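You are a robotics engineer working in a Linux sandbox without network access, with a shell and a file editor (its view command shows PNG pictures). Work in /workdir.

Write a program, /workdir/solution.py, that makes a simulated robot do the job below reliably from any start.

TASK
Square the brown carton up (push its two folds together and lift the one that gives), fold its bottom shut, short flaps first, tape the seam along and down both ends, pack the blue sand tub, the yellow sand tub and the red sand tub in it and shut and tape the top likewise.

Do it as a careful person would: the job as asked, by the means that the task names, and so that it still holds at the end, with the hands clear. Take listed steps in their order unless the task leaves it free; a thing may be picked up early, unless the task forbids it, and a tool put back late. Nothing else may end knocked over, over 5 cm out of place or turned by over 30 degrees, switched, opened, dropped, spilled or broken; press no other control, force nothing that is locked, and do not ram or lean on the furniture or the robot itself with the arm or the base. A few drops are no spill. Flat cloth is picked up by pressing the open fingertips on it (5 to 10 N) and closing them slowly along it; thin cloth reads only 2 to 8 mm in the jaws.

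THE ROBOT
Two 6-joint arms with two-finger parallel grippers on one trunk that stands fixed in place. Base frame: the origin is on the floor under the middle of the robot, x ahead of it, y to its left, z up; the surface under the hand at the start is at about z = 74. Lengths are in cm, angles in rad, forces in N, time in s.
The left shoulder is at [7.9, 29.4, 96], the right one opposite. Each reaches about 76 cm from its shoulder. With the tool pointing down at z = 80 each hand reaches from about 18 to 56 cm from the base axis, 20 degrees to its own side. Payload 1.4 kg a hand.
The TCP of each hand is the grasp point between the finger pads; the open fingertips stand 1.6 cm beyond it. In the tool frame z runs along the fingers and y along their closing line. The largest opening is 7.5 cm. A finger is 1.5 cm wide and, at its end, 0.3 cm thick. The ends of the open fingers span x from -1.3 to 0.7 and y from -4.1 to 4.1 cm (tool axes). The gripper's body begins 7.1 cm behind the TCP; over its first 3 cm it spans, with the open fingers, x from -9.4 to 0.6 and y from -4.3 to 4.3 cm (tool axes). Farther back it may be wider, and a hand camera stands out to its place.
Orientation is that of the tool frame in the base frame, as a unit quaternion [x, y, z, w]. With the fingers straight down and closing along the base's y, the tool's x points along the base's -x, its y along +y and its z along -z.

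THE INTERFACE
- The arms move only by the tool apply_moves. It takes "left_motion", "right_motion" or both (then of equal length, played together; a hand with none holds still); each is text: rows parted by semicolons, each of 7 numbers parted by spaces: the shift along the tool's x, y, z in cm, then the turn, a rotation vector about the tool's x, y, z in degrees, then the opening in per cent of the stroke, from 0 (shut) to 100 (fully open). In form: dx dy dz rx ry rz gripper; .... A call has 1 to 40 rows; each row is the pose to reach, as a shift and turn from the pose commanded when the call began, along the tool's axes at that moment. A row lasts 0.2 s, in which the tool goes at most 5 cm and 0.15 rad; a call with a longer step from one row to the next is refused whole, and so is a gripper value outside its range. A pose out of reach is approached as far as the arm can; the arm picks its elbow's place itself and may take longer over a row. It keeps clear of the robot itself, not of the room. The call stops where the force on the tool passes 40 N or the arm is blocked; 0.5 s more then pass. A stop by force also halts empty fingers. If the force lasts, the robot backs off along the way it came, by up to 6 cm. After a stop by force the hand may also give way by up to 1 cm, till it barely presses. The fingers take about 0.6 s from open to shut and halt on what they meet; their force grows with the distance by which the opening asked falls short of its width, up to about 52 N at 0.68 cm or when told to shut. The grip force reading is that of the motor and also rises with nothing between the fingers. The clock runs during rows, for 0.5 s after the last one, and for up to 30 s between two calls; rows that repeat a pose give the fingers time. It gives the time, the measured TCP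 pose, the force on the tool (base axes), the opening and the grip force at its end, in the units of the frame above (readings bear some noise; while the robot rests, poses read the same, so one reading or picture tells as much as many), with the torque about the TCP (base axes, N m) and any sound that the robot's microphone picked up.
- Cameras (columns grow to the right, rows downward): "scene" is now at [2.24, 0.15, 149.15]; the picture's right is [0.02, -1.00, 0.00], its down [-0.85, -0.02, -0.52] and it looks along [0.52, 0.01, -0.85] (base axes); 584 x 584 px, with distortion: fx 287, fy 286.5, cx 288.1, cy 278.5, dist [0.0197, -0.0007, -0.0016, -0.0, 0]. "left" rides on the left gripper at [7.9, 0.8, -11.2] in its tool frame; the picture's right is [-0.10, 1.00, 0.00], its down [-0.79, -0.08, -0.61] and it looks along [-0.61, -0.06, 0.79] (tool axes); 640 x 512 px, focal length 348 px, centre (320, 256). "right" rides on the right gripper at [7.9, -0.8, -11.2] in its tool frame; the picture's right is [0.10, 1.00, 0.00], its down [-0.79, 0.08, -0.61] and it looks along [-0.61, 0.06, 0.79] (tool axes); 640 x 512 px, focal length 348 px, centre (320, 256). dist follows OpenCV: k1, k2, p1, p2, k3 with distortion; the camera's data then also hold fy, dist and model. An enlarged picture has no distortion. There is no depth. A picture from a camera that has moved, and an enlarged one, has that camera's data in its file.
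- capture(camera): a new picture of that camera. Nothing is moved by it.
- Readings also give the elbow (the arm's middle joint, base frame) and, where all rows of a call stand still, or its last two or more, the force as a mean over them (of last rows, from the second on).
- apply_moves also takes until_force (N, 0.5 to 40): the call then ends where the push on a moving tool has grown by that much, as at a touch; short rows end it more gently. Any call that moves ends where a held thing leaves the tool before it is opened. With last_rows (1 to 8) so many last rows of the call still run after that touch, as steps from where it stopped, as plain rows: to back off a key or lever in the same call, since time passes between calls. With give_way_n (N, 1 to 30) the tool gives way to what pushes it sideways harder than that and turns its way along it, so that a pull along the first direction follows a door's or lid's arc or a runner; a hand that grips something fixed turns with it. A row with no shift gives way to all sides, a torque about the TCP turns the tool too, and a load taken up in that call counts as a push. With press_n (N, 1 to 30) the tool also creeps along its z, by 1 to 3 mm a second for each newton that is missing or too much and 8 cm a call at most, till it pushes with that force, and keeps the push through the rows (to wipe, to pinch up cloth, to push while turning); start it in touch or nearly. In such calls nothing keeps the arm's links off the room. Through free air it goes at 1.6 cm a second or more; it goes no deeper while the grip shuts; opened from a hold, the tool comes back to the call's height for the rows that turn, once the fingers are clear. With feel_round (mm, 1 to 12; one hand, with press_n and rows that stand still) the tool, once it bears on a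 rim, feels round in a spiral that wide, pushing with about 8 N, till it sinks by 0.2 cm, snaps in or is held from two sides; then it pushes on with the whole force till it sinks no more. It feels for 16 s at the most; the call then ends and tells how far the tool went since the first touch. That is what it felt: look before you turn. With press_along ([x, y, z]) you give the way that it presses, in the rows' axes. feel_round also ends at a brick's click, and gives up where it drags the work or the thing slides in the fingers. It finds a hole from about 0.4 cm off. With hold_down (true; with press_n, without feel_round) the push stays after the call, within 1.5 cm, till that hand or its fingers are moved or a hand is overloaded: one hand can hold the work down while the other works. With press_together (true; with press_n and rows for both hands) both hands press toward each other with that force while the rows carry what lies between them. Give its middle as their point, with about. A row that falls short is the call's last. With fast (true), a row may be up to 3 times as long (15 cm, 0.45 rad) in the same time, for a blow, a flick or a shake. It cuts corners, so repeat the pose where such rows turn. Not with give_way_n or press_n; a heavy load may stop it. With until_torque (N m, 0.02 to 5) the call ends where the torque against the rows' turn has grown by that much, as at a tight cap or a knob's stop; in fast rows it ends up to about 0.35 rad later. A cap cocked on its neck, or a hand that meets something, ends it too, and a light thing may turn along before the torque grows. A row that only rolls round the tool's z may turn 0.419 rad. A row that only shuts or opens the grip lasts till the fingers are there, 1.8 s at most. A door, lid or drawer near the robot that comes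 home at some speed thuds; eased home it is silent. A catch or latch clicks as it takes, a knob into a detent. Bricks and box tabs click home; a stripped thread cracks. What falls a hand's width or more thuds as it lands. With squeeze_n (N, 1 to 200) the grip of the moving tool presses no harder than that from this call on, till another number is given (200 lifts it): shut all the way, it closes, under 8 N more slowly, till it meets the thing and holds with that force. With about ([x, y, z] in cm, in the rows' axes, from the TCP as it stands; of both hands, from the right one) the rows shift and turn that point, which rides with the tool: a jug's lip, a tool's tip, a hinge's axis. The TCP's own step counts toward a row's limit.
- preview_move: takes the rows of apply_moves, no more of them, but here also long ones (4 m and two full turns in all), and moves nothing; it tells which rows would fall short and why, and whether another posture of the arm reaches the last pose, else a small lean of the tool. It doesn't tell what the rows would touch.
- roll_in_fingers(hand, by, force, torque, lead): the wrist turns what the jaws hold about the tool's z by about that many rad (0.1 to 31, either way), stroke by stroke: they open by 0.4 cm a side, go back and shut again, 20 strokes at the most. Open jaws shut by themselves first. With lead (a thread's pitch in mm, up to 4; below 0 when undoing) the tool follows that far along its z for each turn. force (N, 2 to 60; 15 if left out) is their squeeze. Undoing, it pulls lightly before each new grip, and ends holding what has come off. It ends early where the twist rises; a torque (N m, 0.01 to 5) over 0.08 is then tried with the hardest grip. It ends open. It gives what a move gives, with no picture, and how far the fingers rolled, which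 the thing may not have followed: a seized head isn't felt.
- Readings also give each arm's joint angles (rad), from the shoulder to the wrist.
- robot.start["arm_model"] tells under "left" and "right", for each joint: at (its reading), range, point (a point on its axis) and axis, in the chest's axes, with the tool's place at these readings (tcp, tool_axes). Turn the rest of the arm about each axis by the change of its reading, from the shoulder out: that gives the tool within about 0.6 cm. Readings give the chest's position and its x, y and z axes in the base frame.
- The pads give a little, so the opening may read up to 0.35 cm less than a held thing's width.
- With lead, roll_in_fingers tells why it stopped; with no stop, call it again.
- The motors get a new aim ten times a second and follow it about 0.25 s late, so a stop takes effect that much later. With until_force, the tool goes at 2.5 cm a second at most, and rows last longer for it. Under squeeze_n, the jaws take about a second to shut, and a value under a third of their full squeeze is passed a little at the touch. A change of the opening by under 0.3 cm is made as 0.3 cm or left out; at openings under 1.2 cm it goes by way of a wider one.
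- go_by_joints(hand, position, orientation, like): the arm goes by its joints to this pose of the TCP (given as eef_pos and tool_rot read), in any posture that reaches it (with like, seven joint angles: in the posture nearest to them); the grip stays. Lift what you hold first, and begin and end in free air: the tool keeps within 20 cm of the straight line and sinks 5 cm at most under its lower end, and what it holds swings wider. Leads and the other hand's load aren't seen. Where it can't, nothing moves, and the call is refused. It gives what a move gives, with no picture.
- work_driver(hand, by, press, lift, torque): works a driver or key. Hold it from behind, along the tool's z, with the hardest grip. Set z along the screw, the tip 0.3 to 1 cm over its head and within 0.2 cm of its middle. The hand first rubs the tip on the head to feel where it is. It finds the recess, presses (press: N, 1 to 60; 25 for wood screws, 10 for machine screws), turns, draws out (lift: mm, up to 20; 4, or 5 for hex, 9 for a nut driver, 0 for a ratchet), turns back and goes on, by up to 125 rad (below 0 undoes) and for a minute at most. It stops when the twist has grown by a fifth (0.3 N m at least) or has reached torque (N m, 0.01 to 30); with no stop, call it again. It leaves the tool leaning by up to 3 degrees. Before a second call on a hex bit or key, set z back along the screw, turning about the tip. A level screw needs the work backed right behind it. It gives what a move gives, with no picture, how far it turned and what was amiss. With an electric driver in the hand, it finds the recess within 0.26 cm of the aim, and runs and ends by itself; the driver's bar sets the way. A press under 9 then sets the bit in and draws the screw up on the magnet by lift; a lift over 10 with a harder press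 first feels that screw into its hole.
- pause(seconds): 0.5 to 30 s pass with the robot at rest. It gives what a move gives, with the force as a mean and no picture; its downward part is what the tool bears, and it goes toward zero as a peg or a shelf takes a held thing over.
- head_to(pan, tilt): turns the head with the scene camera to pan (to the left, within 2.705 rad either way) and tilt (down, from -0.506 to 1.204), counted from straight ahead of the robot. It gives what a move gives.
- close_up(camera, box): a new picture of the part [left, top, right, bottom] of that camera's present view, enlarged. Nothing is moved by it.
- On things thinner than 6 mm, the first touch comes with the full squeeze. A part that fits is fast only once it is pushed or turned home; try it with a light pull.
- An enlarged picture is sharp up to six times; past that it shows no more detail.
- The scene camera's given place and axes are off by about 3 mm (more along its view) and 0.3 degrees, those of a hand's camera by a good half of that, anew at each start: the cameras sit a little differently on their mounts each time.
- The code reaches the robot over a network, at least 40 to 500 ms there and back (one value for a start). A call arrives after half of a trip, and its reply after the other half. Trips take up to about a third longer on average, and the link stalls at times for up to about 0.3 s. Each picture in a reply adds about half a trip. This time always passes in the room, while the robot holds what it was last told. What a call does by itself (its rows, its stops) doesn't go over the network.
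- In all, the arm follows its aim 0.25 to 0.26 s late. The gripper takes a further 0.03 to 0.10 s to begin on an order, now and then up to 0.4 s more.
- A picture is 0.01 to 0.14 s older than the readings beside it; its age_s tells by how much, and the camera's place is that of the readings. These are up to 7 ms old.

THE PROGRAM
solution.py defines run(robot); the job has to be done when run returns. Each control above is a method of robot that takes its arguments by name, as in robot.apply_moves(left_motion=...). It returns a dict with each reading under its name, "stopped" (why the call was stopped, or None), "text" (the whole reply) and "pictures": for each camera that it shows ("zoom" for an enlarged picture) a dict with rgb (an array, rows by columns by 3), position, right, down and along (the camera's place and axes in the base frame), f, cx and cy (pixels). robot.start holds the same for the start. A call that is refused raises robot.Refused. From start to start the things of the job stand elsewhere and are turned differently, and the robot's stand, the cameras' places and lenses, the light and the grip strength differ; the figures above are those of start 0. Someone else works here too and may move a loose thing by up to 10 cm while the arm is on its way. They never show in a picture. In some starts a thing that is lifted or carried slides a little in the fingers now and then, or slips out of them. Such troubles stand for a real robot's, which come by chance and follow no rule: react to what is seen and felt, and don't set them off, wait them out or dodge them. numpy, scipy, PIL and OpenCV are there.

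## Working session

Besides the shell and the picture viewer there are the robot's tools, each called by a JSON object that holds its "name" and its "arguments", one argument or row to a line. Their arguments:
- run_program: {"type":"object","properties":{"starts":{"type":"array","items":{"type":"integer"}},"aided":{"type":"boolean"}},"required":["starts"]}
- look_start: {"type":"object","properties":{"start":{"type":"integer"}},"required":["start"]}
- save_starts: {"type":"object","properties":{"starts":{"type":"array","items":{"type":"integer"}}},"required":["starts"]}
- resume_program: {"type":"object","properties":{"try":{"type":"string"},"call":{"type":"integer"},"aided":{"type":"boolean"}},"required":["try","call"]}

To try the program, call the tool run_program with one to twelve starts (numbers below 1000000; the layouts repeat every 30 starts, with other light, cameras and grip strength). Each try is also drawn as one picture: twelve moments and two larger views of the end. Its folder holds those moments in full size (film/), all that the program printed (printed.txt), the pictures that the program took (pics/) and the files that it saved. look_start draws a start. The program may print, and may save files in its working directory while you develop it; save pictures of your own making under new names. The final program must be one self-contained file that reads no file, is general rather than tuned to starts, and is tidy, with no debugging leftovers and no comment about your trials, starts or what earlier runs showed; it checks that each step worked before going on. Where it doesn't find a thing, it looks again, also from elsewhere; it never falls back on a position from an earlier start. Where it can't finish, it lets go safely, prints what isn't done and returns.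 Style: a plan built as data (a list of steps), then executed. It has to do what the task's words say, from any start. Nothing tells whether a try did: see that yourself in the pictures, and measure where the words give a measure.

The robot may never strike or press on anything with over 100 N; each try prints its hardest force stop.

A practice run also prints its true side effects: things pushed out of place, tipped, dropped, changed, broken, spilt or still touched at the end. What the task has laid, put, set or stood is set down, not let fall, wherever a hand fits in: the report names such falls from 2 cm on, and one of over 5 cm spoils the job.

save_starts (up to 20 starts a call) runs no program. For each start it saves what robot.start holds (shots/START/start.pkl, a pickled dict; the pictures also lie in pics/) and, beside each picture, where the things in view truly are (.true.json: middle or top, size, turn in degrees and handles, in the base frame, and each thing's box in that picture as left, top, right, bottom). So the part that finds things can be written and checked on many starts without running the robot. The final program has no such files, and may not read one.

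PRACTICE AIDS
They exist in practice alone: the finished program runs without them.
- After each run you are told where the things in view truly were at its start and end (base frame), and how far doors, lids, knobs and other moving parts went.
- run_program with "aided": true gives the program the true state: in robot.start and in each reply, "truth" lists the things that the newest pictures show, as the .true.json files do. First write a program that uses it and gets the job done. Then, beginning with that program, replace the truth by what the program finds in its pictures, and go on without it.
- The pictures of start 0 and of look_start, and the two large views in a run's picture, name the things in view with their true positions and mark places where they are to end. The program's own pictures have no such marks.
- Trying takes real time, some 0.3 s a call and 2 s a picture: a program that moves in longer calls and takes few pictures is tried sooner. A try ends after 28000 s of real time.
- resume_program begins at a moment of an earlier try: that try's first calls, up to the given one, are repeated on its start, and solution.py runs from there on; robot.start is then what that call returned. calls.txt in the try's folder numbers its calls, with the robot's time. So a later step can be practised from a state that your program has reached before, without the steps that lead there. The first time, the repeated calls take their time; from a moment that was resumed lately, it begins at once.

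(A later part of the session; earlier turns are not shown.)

```bash
cd /workdir; cat src/a_base.py src/dev.py src/b_things.py
```

```text
"""Erect a flat carton, tape its bottom, pack three sand tubs, and tape its top.

Lengths are in cm, forces in N, and angles in degrees except for joint angles.
"""
import math
import re
from collections import namedtuple
from functools import partial
from itertools import product, takewhile

import cv2
import numpy as np
from scipy import ndimage
from scipy.optimize import least_squares, minimize
from scipy.spatial.transform import Rotation

X, Y, Z = np.eye(3)
HANDS = ('left', 'right')
TABLE = 74.0
STROKE = 7.5


class Trouble(Exception):
    """A step could not be done, or did not have its effect."""


# ---------------------------------------------------------------- geometry

def vec(*values):
    return np.array(values, float)


def norm(v):
    return float(np.linalg.norm(v))


def unit(v):
    return np.asarray(v, float) / norm(v)


def cos(deg):
    return math.cos(math.radians(deg))


def sin(deg):
    return math.sin(math.radians(deg))


def toward(deg):
    return vec(cos(deg), sin(deg), 0)


def heading(v):
    return math.degrees(math.atan2(v[1], v[0]))


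def wrap(deg, period=360):
    return (deg + period / 2) % period - period / 2


def level(p, z):
    return vec(p[0], p[1], z)


def turn(axis, deg):
    return Rotation.from_rotvec(unit(axis) * math.radians(deg)).as_matrix()


def rotvec(R):
    return Rotation.from_matrix(R).as_rotvec()


def blend(R0, R1, t):
    return R0 @ Rotation.from_rotvec(t * rotvec(R0.T @ R1)).as_matrix()


def frame(z, y):
    """Tool axes with the fingers along z, closing as nearly as can be along y."""
    z = unit(z)
    y = unit(y - z * np.dot(y, z))
    return np.column_stack([np.cross(y, z), y, z])


def lean(azimuth, tilt=0.0, roll=0.0):
    """Tool axes with the fingers tilted from straight down toward an azimuth."""
    return turn(Z, azimuth) @ turn(Y, -tilt) @ np.diag([-1.0, 1.0, -1.0]) @ turn(Z, roll)


class Block(namedtuple('Block', 'centre yaw half')):
    """An upright box that the arms keep clear of when they travel."""

    def gap(self, balls):
        d = np.abs((balls[:, :3] - self.centre) @ turn(Z, self.yaw)) - self.half
        return np.linalg.norm(np.maximum(d, 0), axis=1) + np.minimum(d.max(1), 0) - balls[:, 3]


def ball_gap(a, b):
    return (np.linalg.norm(a[:, None, :3] - b[None, :, :3], axis=2) - a[:, None, 3] - b[None, :, 3]).min()


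# ---------------------------------------------------------------- arms

TCP = vec(0, 0, 0)
TIP = vec(-0.3, 0, 1.6)
WRIST = vec(-4.4, 0, -16.6)
STRAIGHT_ELBOW = 0.3
YIELD = 0.15
JOINT_STIFFNESS = vec(80, 80, 80, 10, 10, 10)
FINGER_BALLS = np.array([[-0.3, 0, 0.5, 1.1], [-1.2, 0, -2, 1.6], [-2.8, 0, -5, 2.4]])
HAND_BALLS = np.array([[x, y, -8.8, 2.6] for x in (-7.2, -4.4, -1.6) for y in (-2.6, 2.6)]
                      + [[-4.4, 0, -12.5, 3.4], [*WRIST, 3.6], [2, 0, -12.5, 1.2], [5, 0, -12.5, 1.2], [8.2, 0, -12, 1.9]])

Way = namedtuple('Way', 'p R grip force', defaults=(None, None, None, None))
Way.__doc__ = 'Where the working point goes, the tool axes, the opening (%) and the push; None keeps what it was.'
NO_PUSH = vec(0, 0, 0)


class Arm:
    """One arm: its kinematics, the error of its readings, and what it has been told."""

    def __init__(self, name, model, chest):
        self.name = name
        self.used = [i for i, axis in enumerate(model['axis']) if norm(axis) > 0.5]
        self.q0 = np.array(model['at'])[self.used]
        self.low, self.high = np.array(model['range'])[self.used].T
        self.low[2] = STRAIGHT_ELBOW
        self.points = np.array(model['point'])[self.used] + chest
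        self.axes = np.array([unit(model['axis'][i]) for i in self.used])
        self.skews = [np.cross(np.eye(3), axis) for axis in self.axes]
        self.p0 = np.array(model['tcp']) + chest
        self.R0 = Rotation.from_matrix(np.array(model['tool_axes']).T).as_matrix()
        self.dq, self.dp = np.zeros(6), np.zeros(3)
        self.point = TIP
        self.release()
        self.q = self.width = self.command = self.aim = self.grip = self.camera = None
        self.force = NO_PUSH

    def take(self, weight, weight_at, balls, put_back):
        """Note what the hand now holds, and how that can be set down safely."""
        self.weight, self.weight_at, self.held, self.put_back = weight, weight_at, balls, put_back

    def release(self):
        self.take(0.0, TCP, np.zeros((0, 4)), None)

    def chain(self, q):
        """The tool's pose, and each joint's point and axis, as the robot reckons them."""
        R, shift, points, axes = np.eye(3), np.zeros(3), [], []
        for K, axis, p, d in zip(self.skews, self.axes, self.points, q - self.q0):
            points.append(R @ p + shift)
            axes.append(R @ axis)
            step = np.eye(3) + math.sin(d) * K + (1 - math.cos(d)) * K @ K
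            shift = shift + R @ (p - step @ p)
            R = R @ step
        return R @ self.p0 + shift, R @ self.R0, np.array(points), np.array(axes)

    def fk(self, q):
        p, R = self.chain(q + self.dq)[:2]
        return p + self.dp, R

    def ik(self, p, R, q, true=True):
        """Joint angles for a TCP pose, and their margin to the limits (below 0: out of reach)."""
        dq, dp = (self.dq, self.dp) if true else (0, 0)
        for _ in range(40):
            p1, R1, points, axes = self.chain(q + dq)
            error = np.r_[(p - dp - p1) / 20, rotvec(R @ R1.T)]
            if np.abs(error).max() < 1e-4:
                break
            J = np.vstack([np.cross(axes, p1 - points).T / 20, axes.T])
            step = np.linalg.solve(J.T @ J + 1e-4 * np.eye(6), J.T @ error)
            q = np.clip(q + step * min(1, 0.4 / np.abs(step).max()), self.low, self.high)
        miss = np.abs(error).max()
        return q, (min((q - self.low).min(), (self.high - q).min()) if miss < 3e-3 else -miss)

    def solve(self, p, R):
        wrist = p + R @ WRIST - self.points[0]
        swing = self.axes[0][2] * math.atan2(wrist[1], wrist[0])
        seeds = [self.q] + [vec(swing, *rest, 1.57, roll) for roll in (0, -1.5, 1.5)
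                            for rest in ((0.5, 1.6, 0.5), (0.3, 2.2, -0.8))]
        for seed in seeds:
            q, margin = self.ik(p, R, seed)
            if margin > 0:
                break
        return q, margin

    def ease(self, ways):
        """How well all these ways are within reach: the least margin to a joint's limit, as far as that matters."""
        return min(0.2, *(self.solve(way.p - way.R @ self.point, way.R)[1] for way in ways))

    def sag(self, q, force):
        """How far the soft joints yield while the tool carries its load and pushes with this force."""
        p, R, points, axes = self.chain(q + self.dq)
        torque = np.cross(p + R @ self.point - points, -force) + np.cross(p + R @ self.weight_at - points, -self.weight * Z)
        return (torque * axes).sum(1) / 100 / JOINT_STIFFNESS

    def balls(self, q, grip=None):
        """Spheres (x, y, z, radius) that cover the arm and what it holds."""
        p, R, points, axes = self.chain(q + self.dq)
        spread = vec(0, (self.grip if grip is None else grip) / 200 * STROKE, 0, 0)
        tool = np.vstack([FINGER_BALLS + spread, FINGER_BALLS - spread, HAND_BALLS, self.held])
        wrist, along = p + R @ WRIST, unit(points[3] - points[2])
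        across = np.cross(axes[2], along)
        knee = points[2] + 6 * along + 5.5 * across * np.sign(across[2])
        parts = [np.c_[p + tool[:, :3] @ R.T, tool[:, 3]],
                 [[*(wrist + 6.3 * unit(points[4] - wrist)), 3.7], [*points[2], 6], [*(wrist + points[3]) / 2, 3.8]],
                 np.c_[np.linspace(knee, points[3], 7), np.full(7, 3.9)],
                 np.c_[np.linspace(points[1], points[2], 7), np.full(7, 3.9)]]
        return np.vstack(parts) + np.r_[self.dp, 0]

    def at(self):
        """Where the working point is."""
        p, R = self.fk(self.q)
        return p + R @ self.point

    def goal(self):
        """Where the working point has been sent."""
        return self.aim[0] + self.aim[1] @ self.point


# ---------------------------------------------------------------- pictures

class View:
    """A picture with its camera."""

    def __init__(self, picture):
        self.rgb = np.asarray(picture['rgb'])
        self.p = np.array(picture['position'], float)
        self.R = np.array([picture['right'], picture['down'], picture['along']], float)
        self.K = np.array([[picture['f'], 0, picture['cx']], [0, picture.get('fy', picture['f']), picture['cy']], [0, 0, 1]], float)
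        self.dist = np.array(picture.get('dist', np.zeros(5)), float)

    def pixel(self, points):
        c = (np.asarray(points, float) - self.p) @ self.R.T
        depth = np.maximum(c[..., 2], 0.5)
        x, y = c[..., 0] / depth, c[..., 1] / depth
        if self.dist.any():
            k1, k2, p1, p2, k3 = self.dist
            r2 = x * x + y * y
            gain = 1 + r2 * (k1 + r2 * (k2 + r2 * k3))
            x, y = x * gain + 2 * p1 * x * y + p2 * (r2 + 2 * x * x), y * gain + p1 * (r2 + 2 * y * y) + 2 * p2 * x * y
        return np.stack([self.K[0, 0] * x + self.K[0, 2], self.K[1, 1] * y + self.K[1, 2]], -1)

    def ray(self, pixels):
        pixels = np.asarray(pixels, float)
        flat = cv2.undistortPoints(pixels.reshape(-1, 1, 2), self.K, self.dist).reshape(-1, 2)
        return (np.c_[flat, np.ones(len(flat))] @ self.R).reshape(pixels.shape[:-1] + (3,))

    def on_level(self, pixels, z):
        d = self.ray(pixels)
        return self.p + d * ((z - self.p[2]) / d[..., 2])[..., None]

    def sample(self, image, points):
        """An image's values where a grid of points is seen."""
        pixels = self.pixel(points).astype(np.float32)
        return cv2.remap(image, pixels[..., 0], pixels[..., 1], cv2.INTER_LINEAR)

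    def scale(self, point):
        """Pixels per cm at a point."""
        return self.K[0, 0] / np.maximum((np.asarray(point) - self.p) @ self.R[2], 1)


# ---------------------------------------------------------------- the robot

class Rig:
    """Moves the arms in true coordinates, with pushes, and takes pictures."""

    def __init__(self, robot):
        self.robot = robot
        start = robot.start
        start = dev_start(start)  #DEV
        chest = np.array(start['chest position'], float)
        self.arms = {hand: Arm(hand, start['arm_model'][hand], chest) for hand in HANDS}
        self.left, self.right = self.arms.values()
        self.blocks = {}
        self.scene = self.head = None
        self.sounds = ''
        self.read(start)
        for arm in self.arms.values():
            arm.grip = min(100.0, arm.width / STROKE * 100)
            self.settle(arm)
            view, (p, R) = View(start['pictures'][arm.name]), arm.command
            arm.camera = (view.p - p) @ R, view.R @ R

    def read(self, reply):
        dev_read(self, reply)  #DEV
        self.sounds += ''.join(line for line in reply.get('text', '').split('\n') if line.startswith('heard:'))
        for hand, arm in self.arms.items():
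            if hand + '_eef_pos' in reply:
                pose = np.array(reply[hand + '_eef_pos'], float), Rotation.from_quat(reply[hand + '_tool_rot']).as_matrix()
                arm.q = arm.ik(*pose, np.array(reply[hand + '_joint angles'])[arm.used], true=False)[0]
                arm.width = reply[hand + '_width']
        return reply

    def heard(self):
        sounds, self.sounds = self.sounds, ''
        return sounds

    @staticmethod
    def settle(arm):
        """After a stop the arm is commanded to where it stands."""
        arm.command = arm.chain(arm.q)[:2]
        arm.force = NO_PUSH
        arm.aim = arm.fk(arm.q + arm.sag(arm.q, NO_PUSH))

    def move(self, left=None, right=None, step=3.0, swing=0.11, hold=0):
        """Take one or both hands through waypoints, by so many cm and rad a row at most."""
        ways = {self.arms[hand]: [w] if isinstance(w, Way) else w for hand, w in zip(HANDS, (left, right)) if w is not None}
        last = {arm: Way(arm.goal(), arm.aim[1], arm.grip, arm.force) for arm in ways}
        rows = {arm: [] for arm in ways}
        for k in range(max(map(len, ways.values()))):
            ahead = {arm: Way(*(old if new is None else new for old, new in zip(last[arm], w[min(k, len(w) - 1)])))
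                     for arm, w in ways.items()}
            count = max(self.row_count(arm, last[arm], ahead[arm], step, swing) for arm in ways)
            for arm in ways:
                a, b = last[arm], ahead[arm]
                rows[arm] += [Way(a.p + (b.p - a.p) * t, blend(a.R, b.R, t), b.grip, a.force + (b.force - a.force) * t)
                              for t in np.arange(1, count + 1) / count]
            last = ahead
        self.play(self.divided({arm: self.commands(arm, r + r[-1:] * hold) for arm, r in rows.items()}))

    def follow(self, only=1, **ways):
        """Take hands through waypoints, making up at each for how far the soft arms fell short (only along some axes)."""
        extras = {hand: np.zeros(3) for hand in ways}
        DEV['quiet'] = 1  #DEV
        for row in zip(*ways.values()):
            self.move(step=1, **{hand: way._replace(p=way.p + extras[hand]) for hand, way in zip(ways, row)})
            dev_follow(self, ways, row, extras)  #DEV
            for hand, way in zip(ways, row):
                extra = extras[hand] + 0.8 * only * (way.p - self.arms[hand].at())
                extras[hand] = extra / max(1, norm(extra) / 3)
        DEV['quiet'] = 0  #DEV

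    def feel(self, arm, place):
        """Lower a hand onto what lies at about this place, and return the height at which it bears."""
        for depth in np.arange(1, 7, 0.7):
            self.move(**{arm.name: Way(place - depth * Z)}, step=1)
            if (arm.at() - arm.goal())[2] > 1.5:
                return arm.at()[2] + YIELD
        raise Trouble('there is nothing under the %s hand' % arm.name)

    @staticmethod
    def row_count(arm, a, b, step, swing):
        push = norm(b.force - a.force)
        shift = max(norm(b.p - a.p) / step, norm(b.p - a.p - (b.R - a.R) @ arm.point) / 3.5)
        return max(1, math.ceil(max(shift + push / 2, norm(rotvec(a.R.T @ b.R)) / swing + push / 4) - 1e-6))

    @staticmethod
    def commands(arm, rows):
        """Each row with the pose that has to be commanded for it."""
        q, out = arm.q, []
        for row in rows:
            q, margin = arm.ik(row.p - row.R @ arm.point, row.R, q)
            if margin < -0.02:
                log('UNREACHABLE', arm.name, np.round(row.p, 1), np.round(q, 2), round(margin, 3))  #DEV
                raise Trouble('the %s hand cannot reach its place' % arm.name)
            dev_row(arm, q, margin)  #DEV
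            out.append((row, arm.chain(np.clip(q - arm.sag(q, row.force), arm.low + 0.01, arm.high - 0.01))[:2]))
        return out

    @staticmethod
    def divided(plans):
        """Split any row whose command is too far from the one before it."""
        out = {arm: [(None, arm.command)] for arm in plans}
        for rows in zip(*plans.values()):
            jumps = [(arm, row, *out[arm][-1][1], *command) for arm, (row, command) in zip(plans, rows)]
            count = 1 + int(max(max(norm(p - p0) / 4.9, norm(rotvec(R0.T @ R)) / 0.147) for _, _, p0, R0, p, R in jumps))
            for arm, row, p0, R0, p, R in jumps:
                out[arm] += [(row, (p0 + (p - p0) * t, blend(R0, R, t))) for t in np.arange(1, count + 1) / count]
        return {arm: plan[1:] for arm, plan in out.items()}

    def play(self, plans, restarts=2):
        """Send the rows. Pushing hands are at times reported blocked though they are on their way; then they go on."""
        part = {arm: plan[:40] for arm, plan in plans.items()}
        motion = {}
        for arm, plan in part.items():
            p0, R0 = arm.command
            motion[arm.name + '_motion'] = ';'.join(
                ' '.join('%.3f' % v for v in (*(R0.T @ (p - p0)), *np.degrees(rotvec(R0.T @ R)), row.grip))
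                for row, (p, R) in plan)
        try:
            reply = self.read(self.robot.apply_moves(**motion))
        except self.robot.Refused as refusal:
            raise Trouble('a move was refused: %s' % refusal) from None
        blocked = re.search(r'row (\d+).*blocked', reply['stopped'] or '')
        done = int(blocked[1]) if blocked else 40
        for arm, plan in part.items():
            row, arm.command = plan[:done][-1]
            arm.aim, arm.grip, arm.force = (row.p - row.R @ arm.point, row.R), row.grip, row.force
        dev_moved(self, part, reply)  #DEV
        if reply['stopped'] or 'out of reach' in reply['text']:
            astray = max(norm(arm.at() - arm.goal()) for arm in part)
            for arm in part:
                self.settle(arm)
            if not (blocked and restarts and astray < 1.8):
                raise Trouble('a move was stopped: %s' % (reply['stopped'] or 'out of reach'))
            self.play(self.divided({arm: plan[done - 1:] for arm, plan in plans.items()}), restarts - 1)
        elif any(plan[40:] for plan in plans.values()):
            self.play({arm: plan[40:] for arm, plan in plans.items()}, restarts)

    def clearance(self, arm, q, other, grip=None):
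        balls = arm.balls(q, grip)
        return min([ball_gap(balls, other) - 1] + [block.gap(balls).min() for block in self.blocks.values()])

    def route(self, arm, end, grip):
        """Joint waypoints from where the arm is to the end, clear of the blocks and of the other arm."""
        start = arm.ik(*arm.aim, arm.q)[0]
        other = next(a.balls(a.q) for a in self.arms.values() if a is not arm)
        ends = [(arm.fk(q)[0], self.clearance(arm, q, other, grip)) for q in (start, end)]

        def steps(a, b):
            return list(np.linspace(a, b, 2 + int(np.abs((b - a) * (3, 3, 2.5, 1.5, 1.2, 1)).max() / 0.16))[1:])

        def is_clear(q):
            p = arm.fk(q)[0]
            need = min([3.5] + [gap - 0.4 + 0.3 * max(0, norm(p - at) - 2) for at, gap in ends])
            return self.clearance(arm, q, other, grip) > need

        def grow(paths, target):
            path = min(paths, key=lambda path: norm(path[-1] - target))
            whole = steps(path[-1], target)
            free = list(takewhile(is_clear, whole))
            paths.append(path + free)
            return len(free) == len(whole)

        chance = np.random.default_rng(0)
        trees = [[start]], [[end]]
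        for k in range(500):
            if grow(trees[k % 2], trees[1 - k % 2][-1][-1]):
                break
            bend = chance.normal(0, min(0.2 + k / 100, 0.8), 6) * (0.7, 1, 1, 1, 0.7, 0.3)
            grow(trees[k % 2], np.clip(start + chance.uniform() * (end - start) + bend, arm.low + 0.2, arm.high - 0.2))
        else:
            log('NO WAY', np.round(start, 2), np.round(end, 2), [(f1(p), round(g, 1)) for p, g in ends])  #DEV
            raise Trouble('there is no free way for the %s hand' % arm.name)
        path = trees[0][-1] + trees[1][-1][-2::-1]
        for _ in range(40 if k else 0):
            i, j = sorted(chance.integers(len(path), size=2))
            cut = steps(path[i], path[j])
            if len(cut) < j - i and all(map(is_clear, cut)):
                path[i + 1:j + 1] = cut
        return path

    def travel(self, arm, way):
        """Take one hand through free air to a waypoint."""
        end, margin = arm.solve(way.p - way.R @ arm.point, way.R)
        if margin < -0.02:
            log('UNREACHABLE travel', arm.name, np.round(way.p, 1), np.round(end, 2), round(margin, 3))  #DEV
            raise Trouble('the %s hand cannot reach its place' % arm.name)
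        grip = arm.grip if way.grip is None else way.grip
        poses = [arm.fk(q) for q in self.route(arm, end, grip)]
        self.move(**{arm.name: [Way(p + R @ arm.point, R, grip, NO_PUSH) for p, R in poses]}, step=4.2, swing=0.135)

    def wait(self, seconds):
        self.read(self.robot.pause(seconds=seconds))

    def look(self, camera='scene'):
        view = View(self.read(self.robot.capture(camera=camera))['pictures'][camera])
        if camera == 'scene':
            self.scene = view
        else:
            arm = self.arms[camera]
            p, R = arm.fk(arm.q)
            view.p, view.R = p + R @ arm.camera[0], arm.camera[1] @ R.T
        return view

    def face(self, pan, tilt):
        if self.head != (pan, tilt):
            self.head = pan, tilt
            self.read(self.robot.head_to(pan=pan, tilt=tilt))
            self.look()

    def zoom(self, point, radius):
        """An enlarged picture of the scene within so many cm of a point."""
        height, width = self.scene.rgb.shape[:2]
        half = min(radius * self.scene.scale(point), min(height, width) / 2 - 1)
        u, v = np.clip(self.scene.pixel(point), half, (width - half, height - half))
        reply = self.robot.close_up(camera='scene', box=[int(u - half), int(v - half), int(u + half), int(v + half)])
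        return View(self.read(reply)['pictures']['zoom'])


# ---------------------------------------------------------------- DEV
import pickle, os, sys, traceback
LOG = open('log.txt', 'a', buffering=1) if __name__ != 'lib' else sys.stdout
TRUTH = {}
DEV = dict(quiet=0, time=0, margin=9)


def log(*a):
    print(*a, file=LOG)


def dev_start(start):
    if 'arm_model' not in start:
        start = dict(start, arm_model=ARM0)
        start.setdefault('chest position', [0, 0, 96])
    if not all(h in start.get('pictures', {}) for h in HANDS):
        d = dict(rgb=0, position=[0, 0, 0], right=X, down=Y, along=Z, f=1, cx=0, cy=0)
        start = dict(start, pictures=dict(left=d, right=d))
    return start


def dev_read(rig, r):
    DEV['time'] = r.get('time', DEV['time']); DEV['rig'] = rig
    for x in r.get('truth') or []:
        TRUTH[x['name']] = x
    DEV['heard'] = ''.join(l[7:] for l in r.get('text', '').split('\n') if l.startswith('heard:'))
    if r.get('truth'): DEV['fresh'] = {x['name']: x for x in r['truth']}


def dev_row(arm, q, margin):
    if margin < DEV['margin']:
        DEV['margin'] = margin; DEV['margin_q'] = (arm.name[0], np.round(q, 2).tolist(), f1(arm.fk(q)[0]))


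def f1(v):
    return '(' + ' '.join('%.1f' % x for x in v) + ')'


def dev_moved(rig, part, r):
    extra = [l for l in r['text'].split('\n') if l and not l.startswith(('time', 'stops so far', 'stopped in', 'left_', 'right_', 'chest', 'head', 'left joints', 'right joints', 'truth'))]
    if not DEV['quiet'] or r['stopped'] or any(not e.startswith('heard') for e in extra):
        log('t%.0f' % r['time'], *['%s %s e%s%s w%.1f' % (a.name[0], f1(a.goal()), f1(a.at() - a.goal()), ' F' + f1(a.force) + 'lag' + f1(a.command[0] - a.chain(a.q)[0]) if a.force.any() else '', a.width) for a in part], r['stopped'] or '', *extra)


def dev_follow(rig, ways, row, extras):
    if not DEV.get('dry'):
        log('   F', *['%s miss %s extra %s' % (h[0], f1(w.p - rig.arms[h].at()), f1(extras[h])) for h, w in zip(ways, row)])


def angles():
    if not TRUTH: return
    ab = lambda n: ''.join(w[0].upper() if w == 'back' else w[0] for w in n.split()[2:])
    c = TRUTH.get('brown carton', {})
    log('   ANG', ' '.join('%s=%.0f' % (ab(n), t['now']) for n, t in sorted(TRUTH.items()) if 'now' in t), c.get('centre'), c.get('yaw'), c.get('tilt'))


def dev_trouble(e):
    log('TROUBLE', e, [(f.name, f.lineno) for f in traceback.extract_tb(e.__traceback__)][1:])
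    if DEV.get('dry'): raise RuntimeError(e)
    DEV['quiet'] = 0
    try: DEV['rig'].zoom(vec(48, -22, 84), 32); angles()
    except Exception: pass


def mark(job, name):
    rig = job.rig
    log('MARK', name, DEV['time'])
    st = dict(job={k: v for k, v in job.__dict__.items() if k != 'rig'}, blocks=rig.blocks,
              arms={h: {k: getattr(a, k) for k in 'camera dq dp point command aim grip force q'.split()} for h, a in rig.arms.items()})
    def plain(x):
        if isinstance(x, dict): return {k: plain(v) for k, v in x.items()}
        if isinstance(x, View): return None
        if isinstance(x, tuple) and hasattr(x, '_fields'): return ('NT', type(x).__name__, [plain(v) for v in x])
        if isinstance(x, list): return [plain(v) for v in x]
        return x
    with open('state_%s.pkl' % name, 'wb') as f:
        pickle.dump((DEV['time'], pickle.dumps(plain(st))), f)
    return name == STOP


def resume(job):
    if 'RESUME' not in globals():
        return 0
    def rich(x):
        if isinstance(x, dict): return {k: rich(v) for k, v in x.items()}
        if isinstance(x, tuple) and len(x) == 3 and isinstance(x[0], str) and x[0] == 'NT': return globals()[x[1]](*[rich(v) for v in x[2]])
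        if isinstance(x, list): return [rich(v) for v in x]
        return x
    st = rich(pickle.loads(RESUME))
    job.__dict__.update(st['job']); job.rig.blocks = st['blocks']
    for h, d in st['arms'].items():
        job.rig.arms[h].__dict__.update(d)
    job.rig.face(*HEAD_POSES[0])
    return int(RESUME_AT) + 1


ARM0 = {'left': {'at': [0.32498, 0.30177, 0.0, 1.58598, 1.25926, 1.56957, 0.32655], 'range': [[-2.58309, 3.01942], [-1.53589, 2.05949], [0.0, 0.0], [0.03491, 3.05433], [-1.53589, 1.53589], [0.03491, 3.10669], [-2.05949, 2.05949]], 'point': [[6.0, 30.0, -4.09], [7.89, 29.36, 0.0], [7.89, 29.36, 0.0], [15.33, 26.85, 25.21], [39.16, 18.82, 23.27], [42.87, 17.58, 15.85], [39.11, 18.84, 12.34]], 'axis': [[0.0, 0.0, -1.0], [0.3194, 0.9476, 0.0], [0.0, 0.0, 0.0], [0.3194, 0.9476, 0.0], [0.3194, 0.9476, 0.0], [0.9476, -0.3193, -0.0055], [0.0055, -0.0006, 1.0]], 'slides': [False, False, False, False, False, False, False], 'tcp': [34.63, 18.84, -0.74], 'tool_axes': [[-1.0, -0.0014, 0.0055], [-0.0014, 1.0, 0.0006], [-0.0055, 0.0006, -1.0]]}, 'right': {'at': [0.59376, 0.36722, 0.0, 1.49767, 1.27531, 1.56678, 0.59446], 'range': [[-2.58309, 3.01942], [-1.53589, 2.05949], [0.0, 0.0], [0.03491, 3.05433], [-1.53589, 1.53589], [0.03491, 3.10669], [-2.05949, 2.05949]], 'point': [[6.0, -30.0, -4.09], [7.66, -28.88, 0.0], [7.66, -28.88, 0.0], [15.51, -23.58, 24.64], [36.39, -9.48, 23.28], [39.67, -7.27, 15.89], [36.39, -9.47, 12.35]], 'axis': [[0.0, 0.0, 1.0], [-0.5595, 0.8288, 0.0], [0.0, 0.0, 0.0], [-0.5595, 0.8288, 0.0], [-0.5595, 0.8288, 0.0], [-0.8288, -0.5595, -0.0015], [-0.001, 0.0042, -1.0]], 'slides': [False, False, False, False, False, False, False], 'tcp': [31.98, -9.41, -0.74], 'tool_axes': [[-1.0, 0.0007, 0.001], [0.0007, 1.0, 0.0042], [-0.001, 0.0042, -1.0]]}}


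# ---------------------------------------------------------------- the things

HALF_LENGTH, HALF_WIDTH, HALF_HEIGHT, FLAP, BOARD = 11.0, 7.5, 5.05, 7.5, 0.35
END, SIDE = HALF_LENGTH + BOARD, HALF_WIDTH + BOARD

COLOURS = ('blue', 'yellow', 'red')
TUB_RADIUS, TUB_HEIGHT, TRAY_FLOOR = 2.6, 4.2, 0.4


class Box(namedtuple('Box', 'centre yaw')):
    """The squared carton. s runs along its seam to the left, n across it away from the robot."""

    @property
    def s(self):
        return toward(self.yaw)

    @property
    def n(self):
        return toward(self.yaw - 90)

    @property
    def rim(self):
        return self.centre + HALF_HEIGHT * Z

    def block(self, above, near=SIDE, far=SIDE):
        """The room that it takes, with flaps that stand so high above its rim."""
        top = self.rim[2] + above
        return Block(level(self.centre + (far - near) / 2 * self.n, (top + TABLE) / 2), self.yaw,
                     vec(END, (near + far) / 2, (top - TABLE) / 2))


Gun = namedtuple('Gun', 'hub yaw')
Gun.__doc__ = "The tape gun lying on its side: the middle of its roll, and the heading from its handle to its head."

# Places on the gun, from the middle of its roll: toward its head, to its left, and up.
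HANDLE = vec(-10.5, -2.6, -0.3)
ROLLER = vec(10.3, -6.0, 0)
GUN_MIDDLE = vec(-1, -1, 0)
GUN_WEIGHT = 4.5
GUN_HEIGHT = TABLE + 2.9
ROLLER_RADIUS = 1.2
GUN_BALLS = np.array([[3.9 * cos(a), 3.9 * sin(a), z, 1.8] for a in range(0, 360, 36) for z in (-1.4, 1.4)] + [[0, 0, 0, 3.4]]
                     + [[f, -2.6, 0, 1.7] for f in (-8, -11, -14, -17.5)] + [[*ROLLER, 2.7], [6.5, -4, 0, 2.8]])


def gun_block(gun):
    return Block(level(gun.hub + turn(Z, gun.yaw) @ vec(-3.8, -0.95, 0), GUN_HEIGHT), gun.yaw, vec(15.4, 6.4, 2.9))
```

```bash
cd /workdir; cat src/c_see.py src/c_true.py
```

```text
# ---------------------------------------------------------------- seeing

def cuboid(centre, half, axes=np.eye(3)):
    return centre + np.array(list(product((-1, 1), repeat=3))) * half @ axes


def cylinder(centre, radius, height):
    return np.array([centre + radius * toward(a) + z * Z for a in range(0, 360, 15) for z in (-height / 2, height / 2)])


def paint(canvas, pixels):
    cv2.fillConvexPoly(canvas, cv2.convexHull(np.round(pixels * 16).astype(np.int32)), 255, cv2.LINE_8, 4)


def paint_balls(canvas, view, balls, corner=(0, 0)):
    balls = balls[(balls[:, :3] - view.p) @ view.R[2] > 10]
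    for pixel, radius in zip(view.pixel(balls[:, :3]) - corner, balls[:, 3] * view.scale(balls[:, :3])):
        cv2.circle(canvas, (int(pixel[0]), int(pixel[1])), int(radius), 255, -1)


def silhouette(view, parts, balls=()):
    canvas = np.zeros(view.rgb.shape[:2], np.uint8)
    for part in parts:
        paint(canvas, view.pixel(part))
    for some in balls:
        paint_balls(canvas, view, some)
    return canvas


def log_colour(view):
    return np.log(cv2.GaussianBlur(view.rgb.astype(np.float32), (0, 0), 0.8) + 4)


def table_colour(view):
    """The table is the coolest colour in front of the robot; all others are judged against it, whatever the light."""
    samples = view.sample(log_colour(view), np.array([[(x, y, TABLE) for x in range(42, 66, 2) for y in range(-45, 25, 2)]]))[0]
    return np.median(samples[np.argsort(samples[:, 0] - samples[:, 2])[:len(samples) * 3 // 10]], 0)


class Colours:
    """What each pixel of a picture seems to show."""

    def __init__(self, view, table):
        r, g, b = np.moveaxis(log_colour(view) - table, 2, 0)
        self.light = (r + g) / 2
        self.red = r - g > 0.85
        self.yellow = (g - b > 0.5) & (r - g < 0.34 * (g - b))
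        self.blue = b - g > 0.4
        self.brown = (r - b > 0.42) & ~self.red & ~self.yellow
        self.orange = self.brown & (r - b > 1.05) & (r - g > 0.4) & (self.light > -0.9)
        self.table = (np.abs(r - b) < 0.3) & (self.light > -0.35)
        self.dark = (r - b < 0.42) & (self.light < -0.35)


def evidence_within(view, evidence, parts):
    """Evidence is 1 where a thing seems to be, -1 where it is not, and 0 where that cannot be told."""
    inside = silhouette(view, parts)
    return cv2.mean(evidence, inside)[0] * cv2.countNonZero(inside)


def outline_misfit(view, evidence, parts):
    return 1 - evidence_within(view, evidence, parts) / (np.maximum(evidence, 0).sum() + 1)


def fit_outline(view, evidence, shape, guesses, steps, penalty=lambda x: 0):
    """The values for which the convex parts of shape(values) cover most of the evidence, and the share that does not fit."""
    total = np.maximum(evidence, 0).sum() + 1

    def misfit(x):
        return 1 - evidence_within(view, evidence, shape(x)) / total + penalty(x)

    def descend(x, size, rounds):
        simplex = np.vstack([x, x + size * np.diag(steps)])
        return minimize(misfit, x, method='Nelder-Mead', options=dict(initial_simplex=simplex, maxfev=rounds * len(x), xatol=0.03, fatol=1e-4))

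    best = min((descend(x, 1.5, 25) for x in sorted(guesses, key=misfit)[:3]), key=lambda fit: fit.fun)
    for size in (-1, 0.4):
        best = descend(best.x, size, 45)
    return best.x, best.fun


def evidence_of(mask, hidden):
    return np.where(hidden, 0, np.where(mask, 1, -1)).astype(np.float32)


def plan_view(view, image, z, x_range, y_range, cell=0.25):
    """An image laid out on a level plane, and the place of each of its cells."""
    x, y = np.meshgrid(np.arange(*x_range, cell), np.arange(*y_range, cell), indexing='ij')
    places = np.stack([x, y, np.full_like(x, z)], -1)
    return view.sample(image.astype(np.float32), places), places


def largest_patch(mask, least=1):
    labels, count = ndimage.label(ndimage.binary_opening(mask, iterations=least))
    if not count:
        raise Trouble('nothing of the colour sought is in view')
    return labels == 1 + np.bincount(labels.ravel())[1:].argmax()


# The carton's stances: which way its long walls' width and its open end point, and how high its middle is.
FLAT, LYING, LYING_TAPED, BOTTOM_UP, UPRIGHT = 'flat', 'lying', 'lying with its bottom shut', 'bottom up', 'upright'
SKEWS = {FLAT: 2, LYING: 90, LYING_TAPED: 90, BOTTOM_UP: 90, UPRIGHT: 90}
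NEAR, FAR, LEFT, RIGHT = range(4)


def carton_axes(stance, x, y, yaw, skew):
    """The carton's middle, and the directions of its long walls, of its short walls and toward its working end."""
    s, n = toward(yaw), toward(yaw - 90)
    if stance in (BOTTOM_UP, UPRIGHT):
        return vec(x, y, TABLE + HALF_HEIGHT + (FLAP + 0.1 if stance == BOTTOM_UP else BOARD)), s, sin(skew) * n - cos(skew) * s, Z
    across = sin(skew) * Z - cos(skew) * s
    return vec(x, y, TABLE + BOARD) + HALF_WIDTH * across, s, across, -n


def carton_flaps(middle, s, across, up, angles):
    """The corners of the near, far, left and right flap at one end: two at the crease, then two at the free edge."""
    over, beside = unit(across - s * (across @ s)), unit(s - across * (across @ s))
    long = [(side * HALF_WIDTH * across, -side * over, 10.7 * s, HALF_HEIGHT) for side in (-1, 1)]
    short = [(side * HALF_LENGTH * s, -side * beside, 7.2 * across, HALF_HEIGHT - BOARD) for side in (1, -1)]
    flaps = []
    for (wall, inward, half, height), angle in zip(long + short, angles):
        crease = middle + wall - BOARD / 2 * inward + height * up
        edge = crease + FLAP * (cos(angle) * up + sin(angle) * inward)
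        flaps.append(np.array([crease - half, crease + half, edge + half, edge - half]))
    return flaps


def carton_shape(stance, values):
    """Values: x, y, yaw, the angle between long and short walls, and the angles of the four flaps at the working end."""
    middle, s, across, up = carton_axes(stance, *values[:4])
    walls = cuboid(middle, (END, SIDE, HALF_HEIGHT), np.array([s, across, up])) if stance != FLAT else \
        cuboid(middle, (HALF_LENGTH + HALF_WIDTH, 0.55, HALF_HEIGHT), np.array([s, Z, up]))
    parts = [walls] + carton_flaps(middle, s, across, up, values[4:])
    if stance in (FLAT, LYING, BOTTOM_UP):
        parts += carton_flaps(middle, s, across, -up, (0, 0, 0, 0))
    return parts


def in_sight(eye, points, sheets):
    """Which points no sheet hides; a sheet is a parallelogram."""
    free = np.ones(len(points), bool)
    for a, b, _, d in sheets:
        normal = np.cross(b - a, d - a)
        share = (a - eye) @ normal / ((points - eye) @ normal + 1e-9)
        place = (eye + share[:, None] * (points - eye) - a) @ np.linalg.pinv(np.array([b - a, d - a]))
        free &= (share > 0.995) | (np.abs(place - 0.5).max(1) > 0.5)
    return free


def flap_angles(view, light, evidence, stance, values, which):
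    """The angles at which the flaps' free edges lie best on edges in the picture."""
    slope = np.dstack([cv2.Sobel(light, cv2.CV_32F, *order) for order in ((1, 0), (0, 1))]) * (evidence != 0)[..., None]
    axes = carton_axes(stance, *values[:4])
    walls = [np.array([a, b, b - 10 * axes[3], a - 10 * axes[3]]) for a, b, _, _ in carton_flaps(*axes, values[4:])]
    along = np.linspace(0.1, 0.97, 24)[:, None]

    def merit(angles, k):
        flaps = carton_flaps(*axes, angles)
        a, b, c, d = flaps.pop(k)
        total = 0
        for begin, end in ((a, d), (b, c), (d, c)):
            points = begin + along * (end - begin)
            way = unit(np.diff(view.pixel([begin, end]), axis=0)[0])
            aside = np.cross(unit(end - begin), unit(begin - view.p))
            band = points + np.array([-0.15, 0, 0.15])[:, None, None] * unit(aside)
            strength = np.minimum(np.abs(view.sample(slope, band) @ (-way[1], way[0])).max(0) / 0.3, 1)
            astray = view.sample(evidence, band).max(0) < -0.9
            total += np.mean((strength - 0.35 - 2 * astray) * in_sight(view.p, points, walls + flaps))
        return total + evidence_within(view, evidence, carton_shape(stance, np.r_[values[:4], angles])) / view.scale(axes[0]) ** 2 / 15

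    angles = np.array(values[4:], float)
    for k in which + which[:-1]:
        options = np.tile(angles, (32, 1))
        options[:, k] = np.linspace(-32, 92, 32)
        angles = max(options, key=partial(merit, k=k))
    return angles


def gun_shape(hub, axes):
    """The roll and the handle of a gun with these axes (columns: toward its head, to its left, up)."""
    return [hub + part @ axes.T for part in (cylinder(vec(0, 0, 0.1), 5.33, 5), cuboid(vec(-12.3, -2.6, 0), (6.6, 1.1, 1.05)))]


def head_shape(hub, axes):
    """The roll, and the tape that runs from it round the roller."""
    strand = np.vstack([cylinder(ROLLER, ROLLER_RADIUS, 4.8), cuboid(vec(4.5, 0.5, 0), (0.1, 0.1, 2.4))])
    return [gun_shape(hub, axes)[0], hub + strand @ axes.T]


# ---------------------------------------------------------------- finding out where the hands truly are

def finger(side, sections):
    return np.array([(x, side * (STROKE / 2 + 0.15 + y), z) for z, back, thick in sections for x in (back, 0.7) for y in (0, thick)])


def landmarks(arm):
    """In tool axes: the hand camera's case and the two open fingertips, and the parts that they grow out of."""
    middle, axes = arm.camera[0] - 1.2 * arm.camera[1][2], arm.camera[1]
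    marks = [cuboid(middle, 1.1, axes)] + [finger(side, ((1.6, -0.4, 0.15), (-1.4, -3.7, 1))) for side in (1, -1)]
    stems = [np.vstack([cuboid(middle, 0.6), cuboid(vec(-2, 0, -12.5), 0.7)])]
    return marks, stems + [finger(side, ((-1.2, -3.5, 1), (-5.5, -9, 2.2))) for side in (1, -1)]


def outline_filter(view, arm, q, which):
    """A filter that answers to a landmark's dark outline on a light ground, its corner in the picture, and the share in sight."""
    p, R = arm.fk(q)
    marks, stems = ([view.pixel(p + part @ R.T) for part in parts] for parts in landmarks(arm))
    mark, scale = marks.pop(which), view.scale(p)
    corner = np.floor(mark.min(0) - 0.7 * scale).astype(int)
    body, rest = np.zeros((2, *np.ceil(mark.max(0) + 0.7 * scale - corner).astype(int)[::-1]), np.uint8)
    paint(body, mark - corner)
    for other in marks + stems:
        paint(rest, other - corner)
    paint_balls(rest, view, np.delete(arm.balls(q), [0, 1, 2, 3, 4, 5, 14, 15, 16], 0) * (1, 1, 1, 0.9), corner)
    whole = cv2.GaussianBlur(body.astype(np.float32), (0, 0), 0.15 * scale) - body
    seen = whole * (cv2.GaussianBlur(rest, (0, 0), 0.1 * scale) < 30)
    outer, inner = np.maximum(seen, 0), np.maximum(-seen, 0)
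    return outer / (outer.sum() + 1) - inner / (inner.sum() + 1), corner, np.abs(seen).sum() / np.abs(whole).sum()


def find_landmark(view, light, arm, q, which, reach):
    """The pixel at which a landmark's middle is seen, within reach of where it is expected, or None."""
    pattern, corner, share = outline_filter(view, arm, q, which)
    p, R = arm.fk(q)
    span = int(reach * view.scale(p)) + 2
    size = np.array(pattern.shape[::-1]) + 2 * span
    window = cv2.getRectSubPix(np.clip(light, -0.9, -0.15), tuple(size.tolist()), tuple((corner - span + (size - 1) / 2).tolist()))
    contrast = cv2.GaussianBlur(cv2.matchTemplate(window, pattern, cv2.TM_CCORR), (0, 0), 1)
    if share < 0.5 or contrast.max() < 0.2:
        return None
    shift = np.array(cv2.minMaxLoc(contrast)[3]) - span
    return view.pixel(p + R @ landmarks(arm)[0][which].mean(0)) + shift


ERROR_SPREAD = np.r_[np.radians([1, 1, 1, 4, 4, 4]), 2, 2, 2, 0.25, 0.25, 0.25]


def fit_arm(arm, shots, touches):
    """Fit the errors of the joint readings to pictures (view, lightness, joint angles) and to touches (joint angles, height).

    Returns how many of the landmarks agree with the fit.
    """
    middles = [mark.mean(0) for mark in landmarks(arm)[0]]
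    errors = np.zeros(12)

    def misses(x, sightings):
        arm.dq, arm.dp = x[:6], x[6:9]
        poses = [arm.fk(q) for _, _, q in shots]
        return np.array([(shots[k][0].pixel(poses[k][0] + poses[k][1] @ (middles[which] + x[9:] * (which == 0))) - pixel)
                         / shots[k][0].scale(poses[k][0]) for k, which, pixel in sightings]).reshape(-1, 2)

    def residuals(x, sightings, noise):
        seen = misses(x, sightings).ravel() / noise
        felt = [(lowest_point(arm, q) - z) / noise * 2 for q, z in touches]
        return np.r_[seen, felt, 0.7 * x / ERROR_SPREAD]

    arm.dq, arm.dp = errors[:6], errors[6:9]
    for reach, marks, noise in ((4, [0], 0.8), (2, [0, 1, 2], 0.4), (0.8, [0, 1, 2], 0.2)):
        found = [(k, which, find_landmark(view, light, arm, q, which, reach)) for k, (view, light, q) in enumerate(shots) for which in marks]
        found = [sighting for sighting in found if sighting[2] is not None]
        errors = least_squares(residuals, errors, loss='soft_l1', x_scale=ERROR_SPREAD, args=(found, noise)).x
        apart = np.linalg.norm(misses(errors, found), axis=1)
    log('   CAL', arm.name, np.round(np.degrees(errors[:6]), 1), np.round(errors[6:], 2), ' '.join('%d.%d:%.2f' % (k, w, a) for (k, w, _), a in zip(found, apart)), [round(lowest_point(arm, q) - z, 2) for q, z in touches])  #DEV
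    return int((apart < 0.4).sum())


def lowest_point(arm, q):
    p, R = arm.fk(q)
    return min((p + R @ vec(x, y, 1.6))[2] for x in (-0.4, 0.7) for y in (-0.25, 0.25))
```

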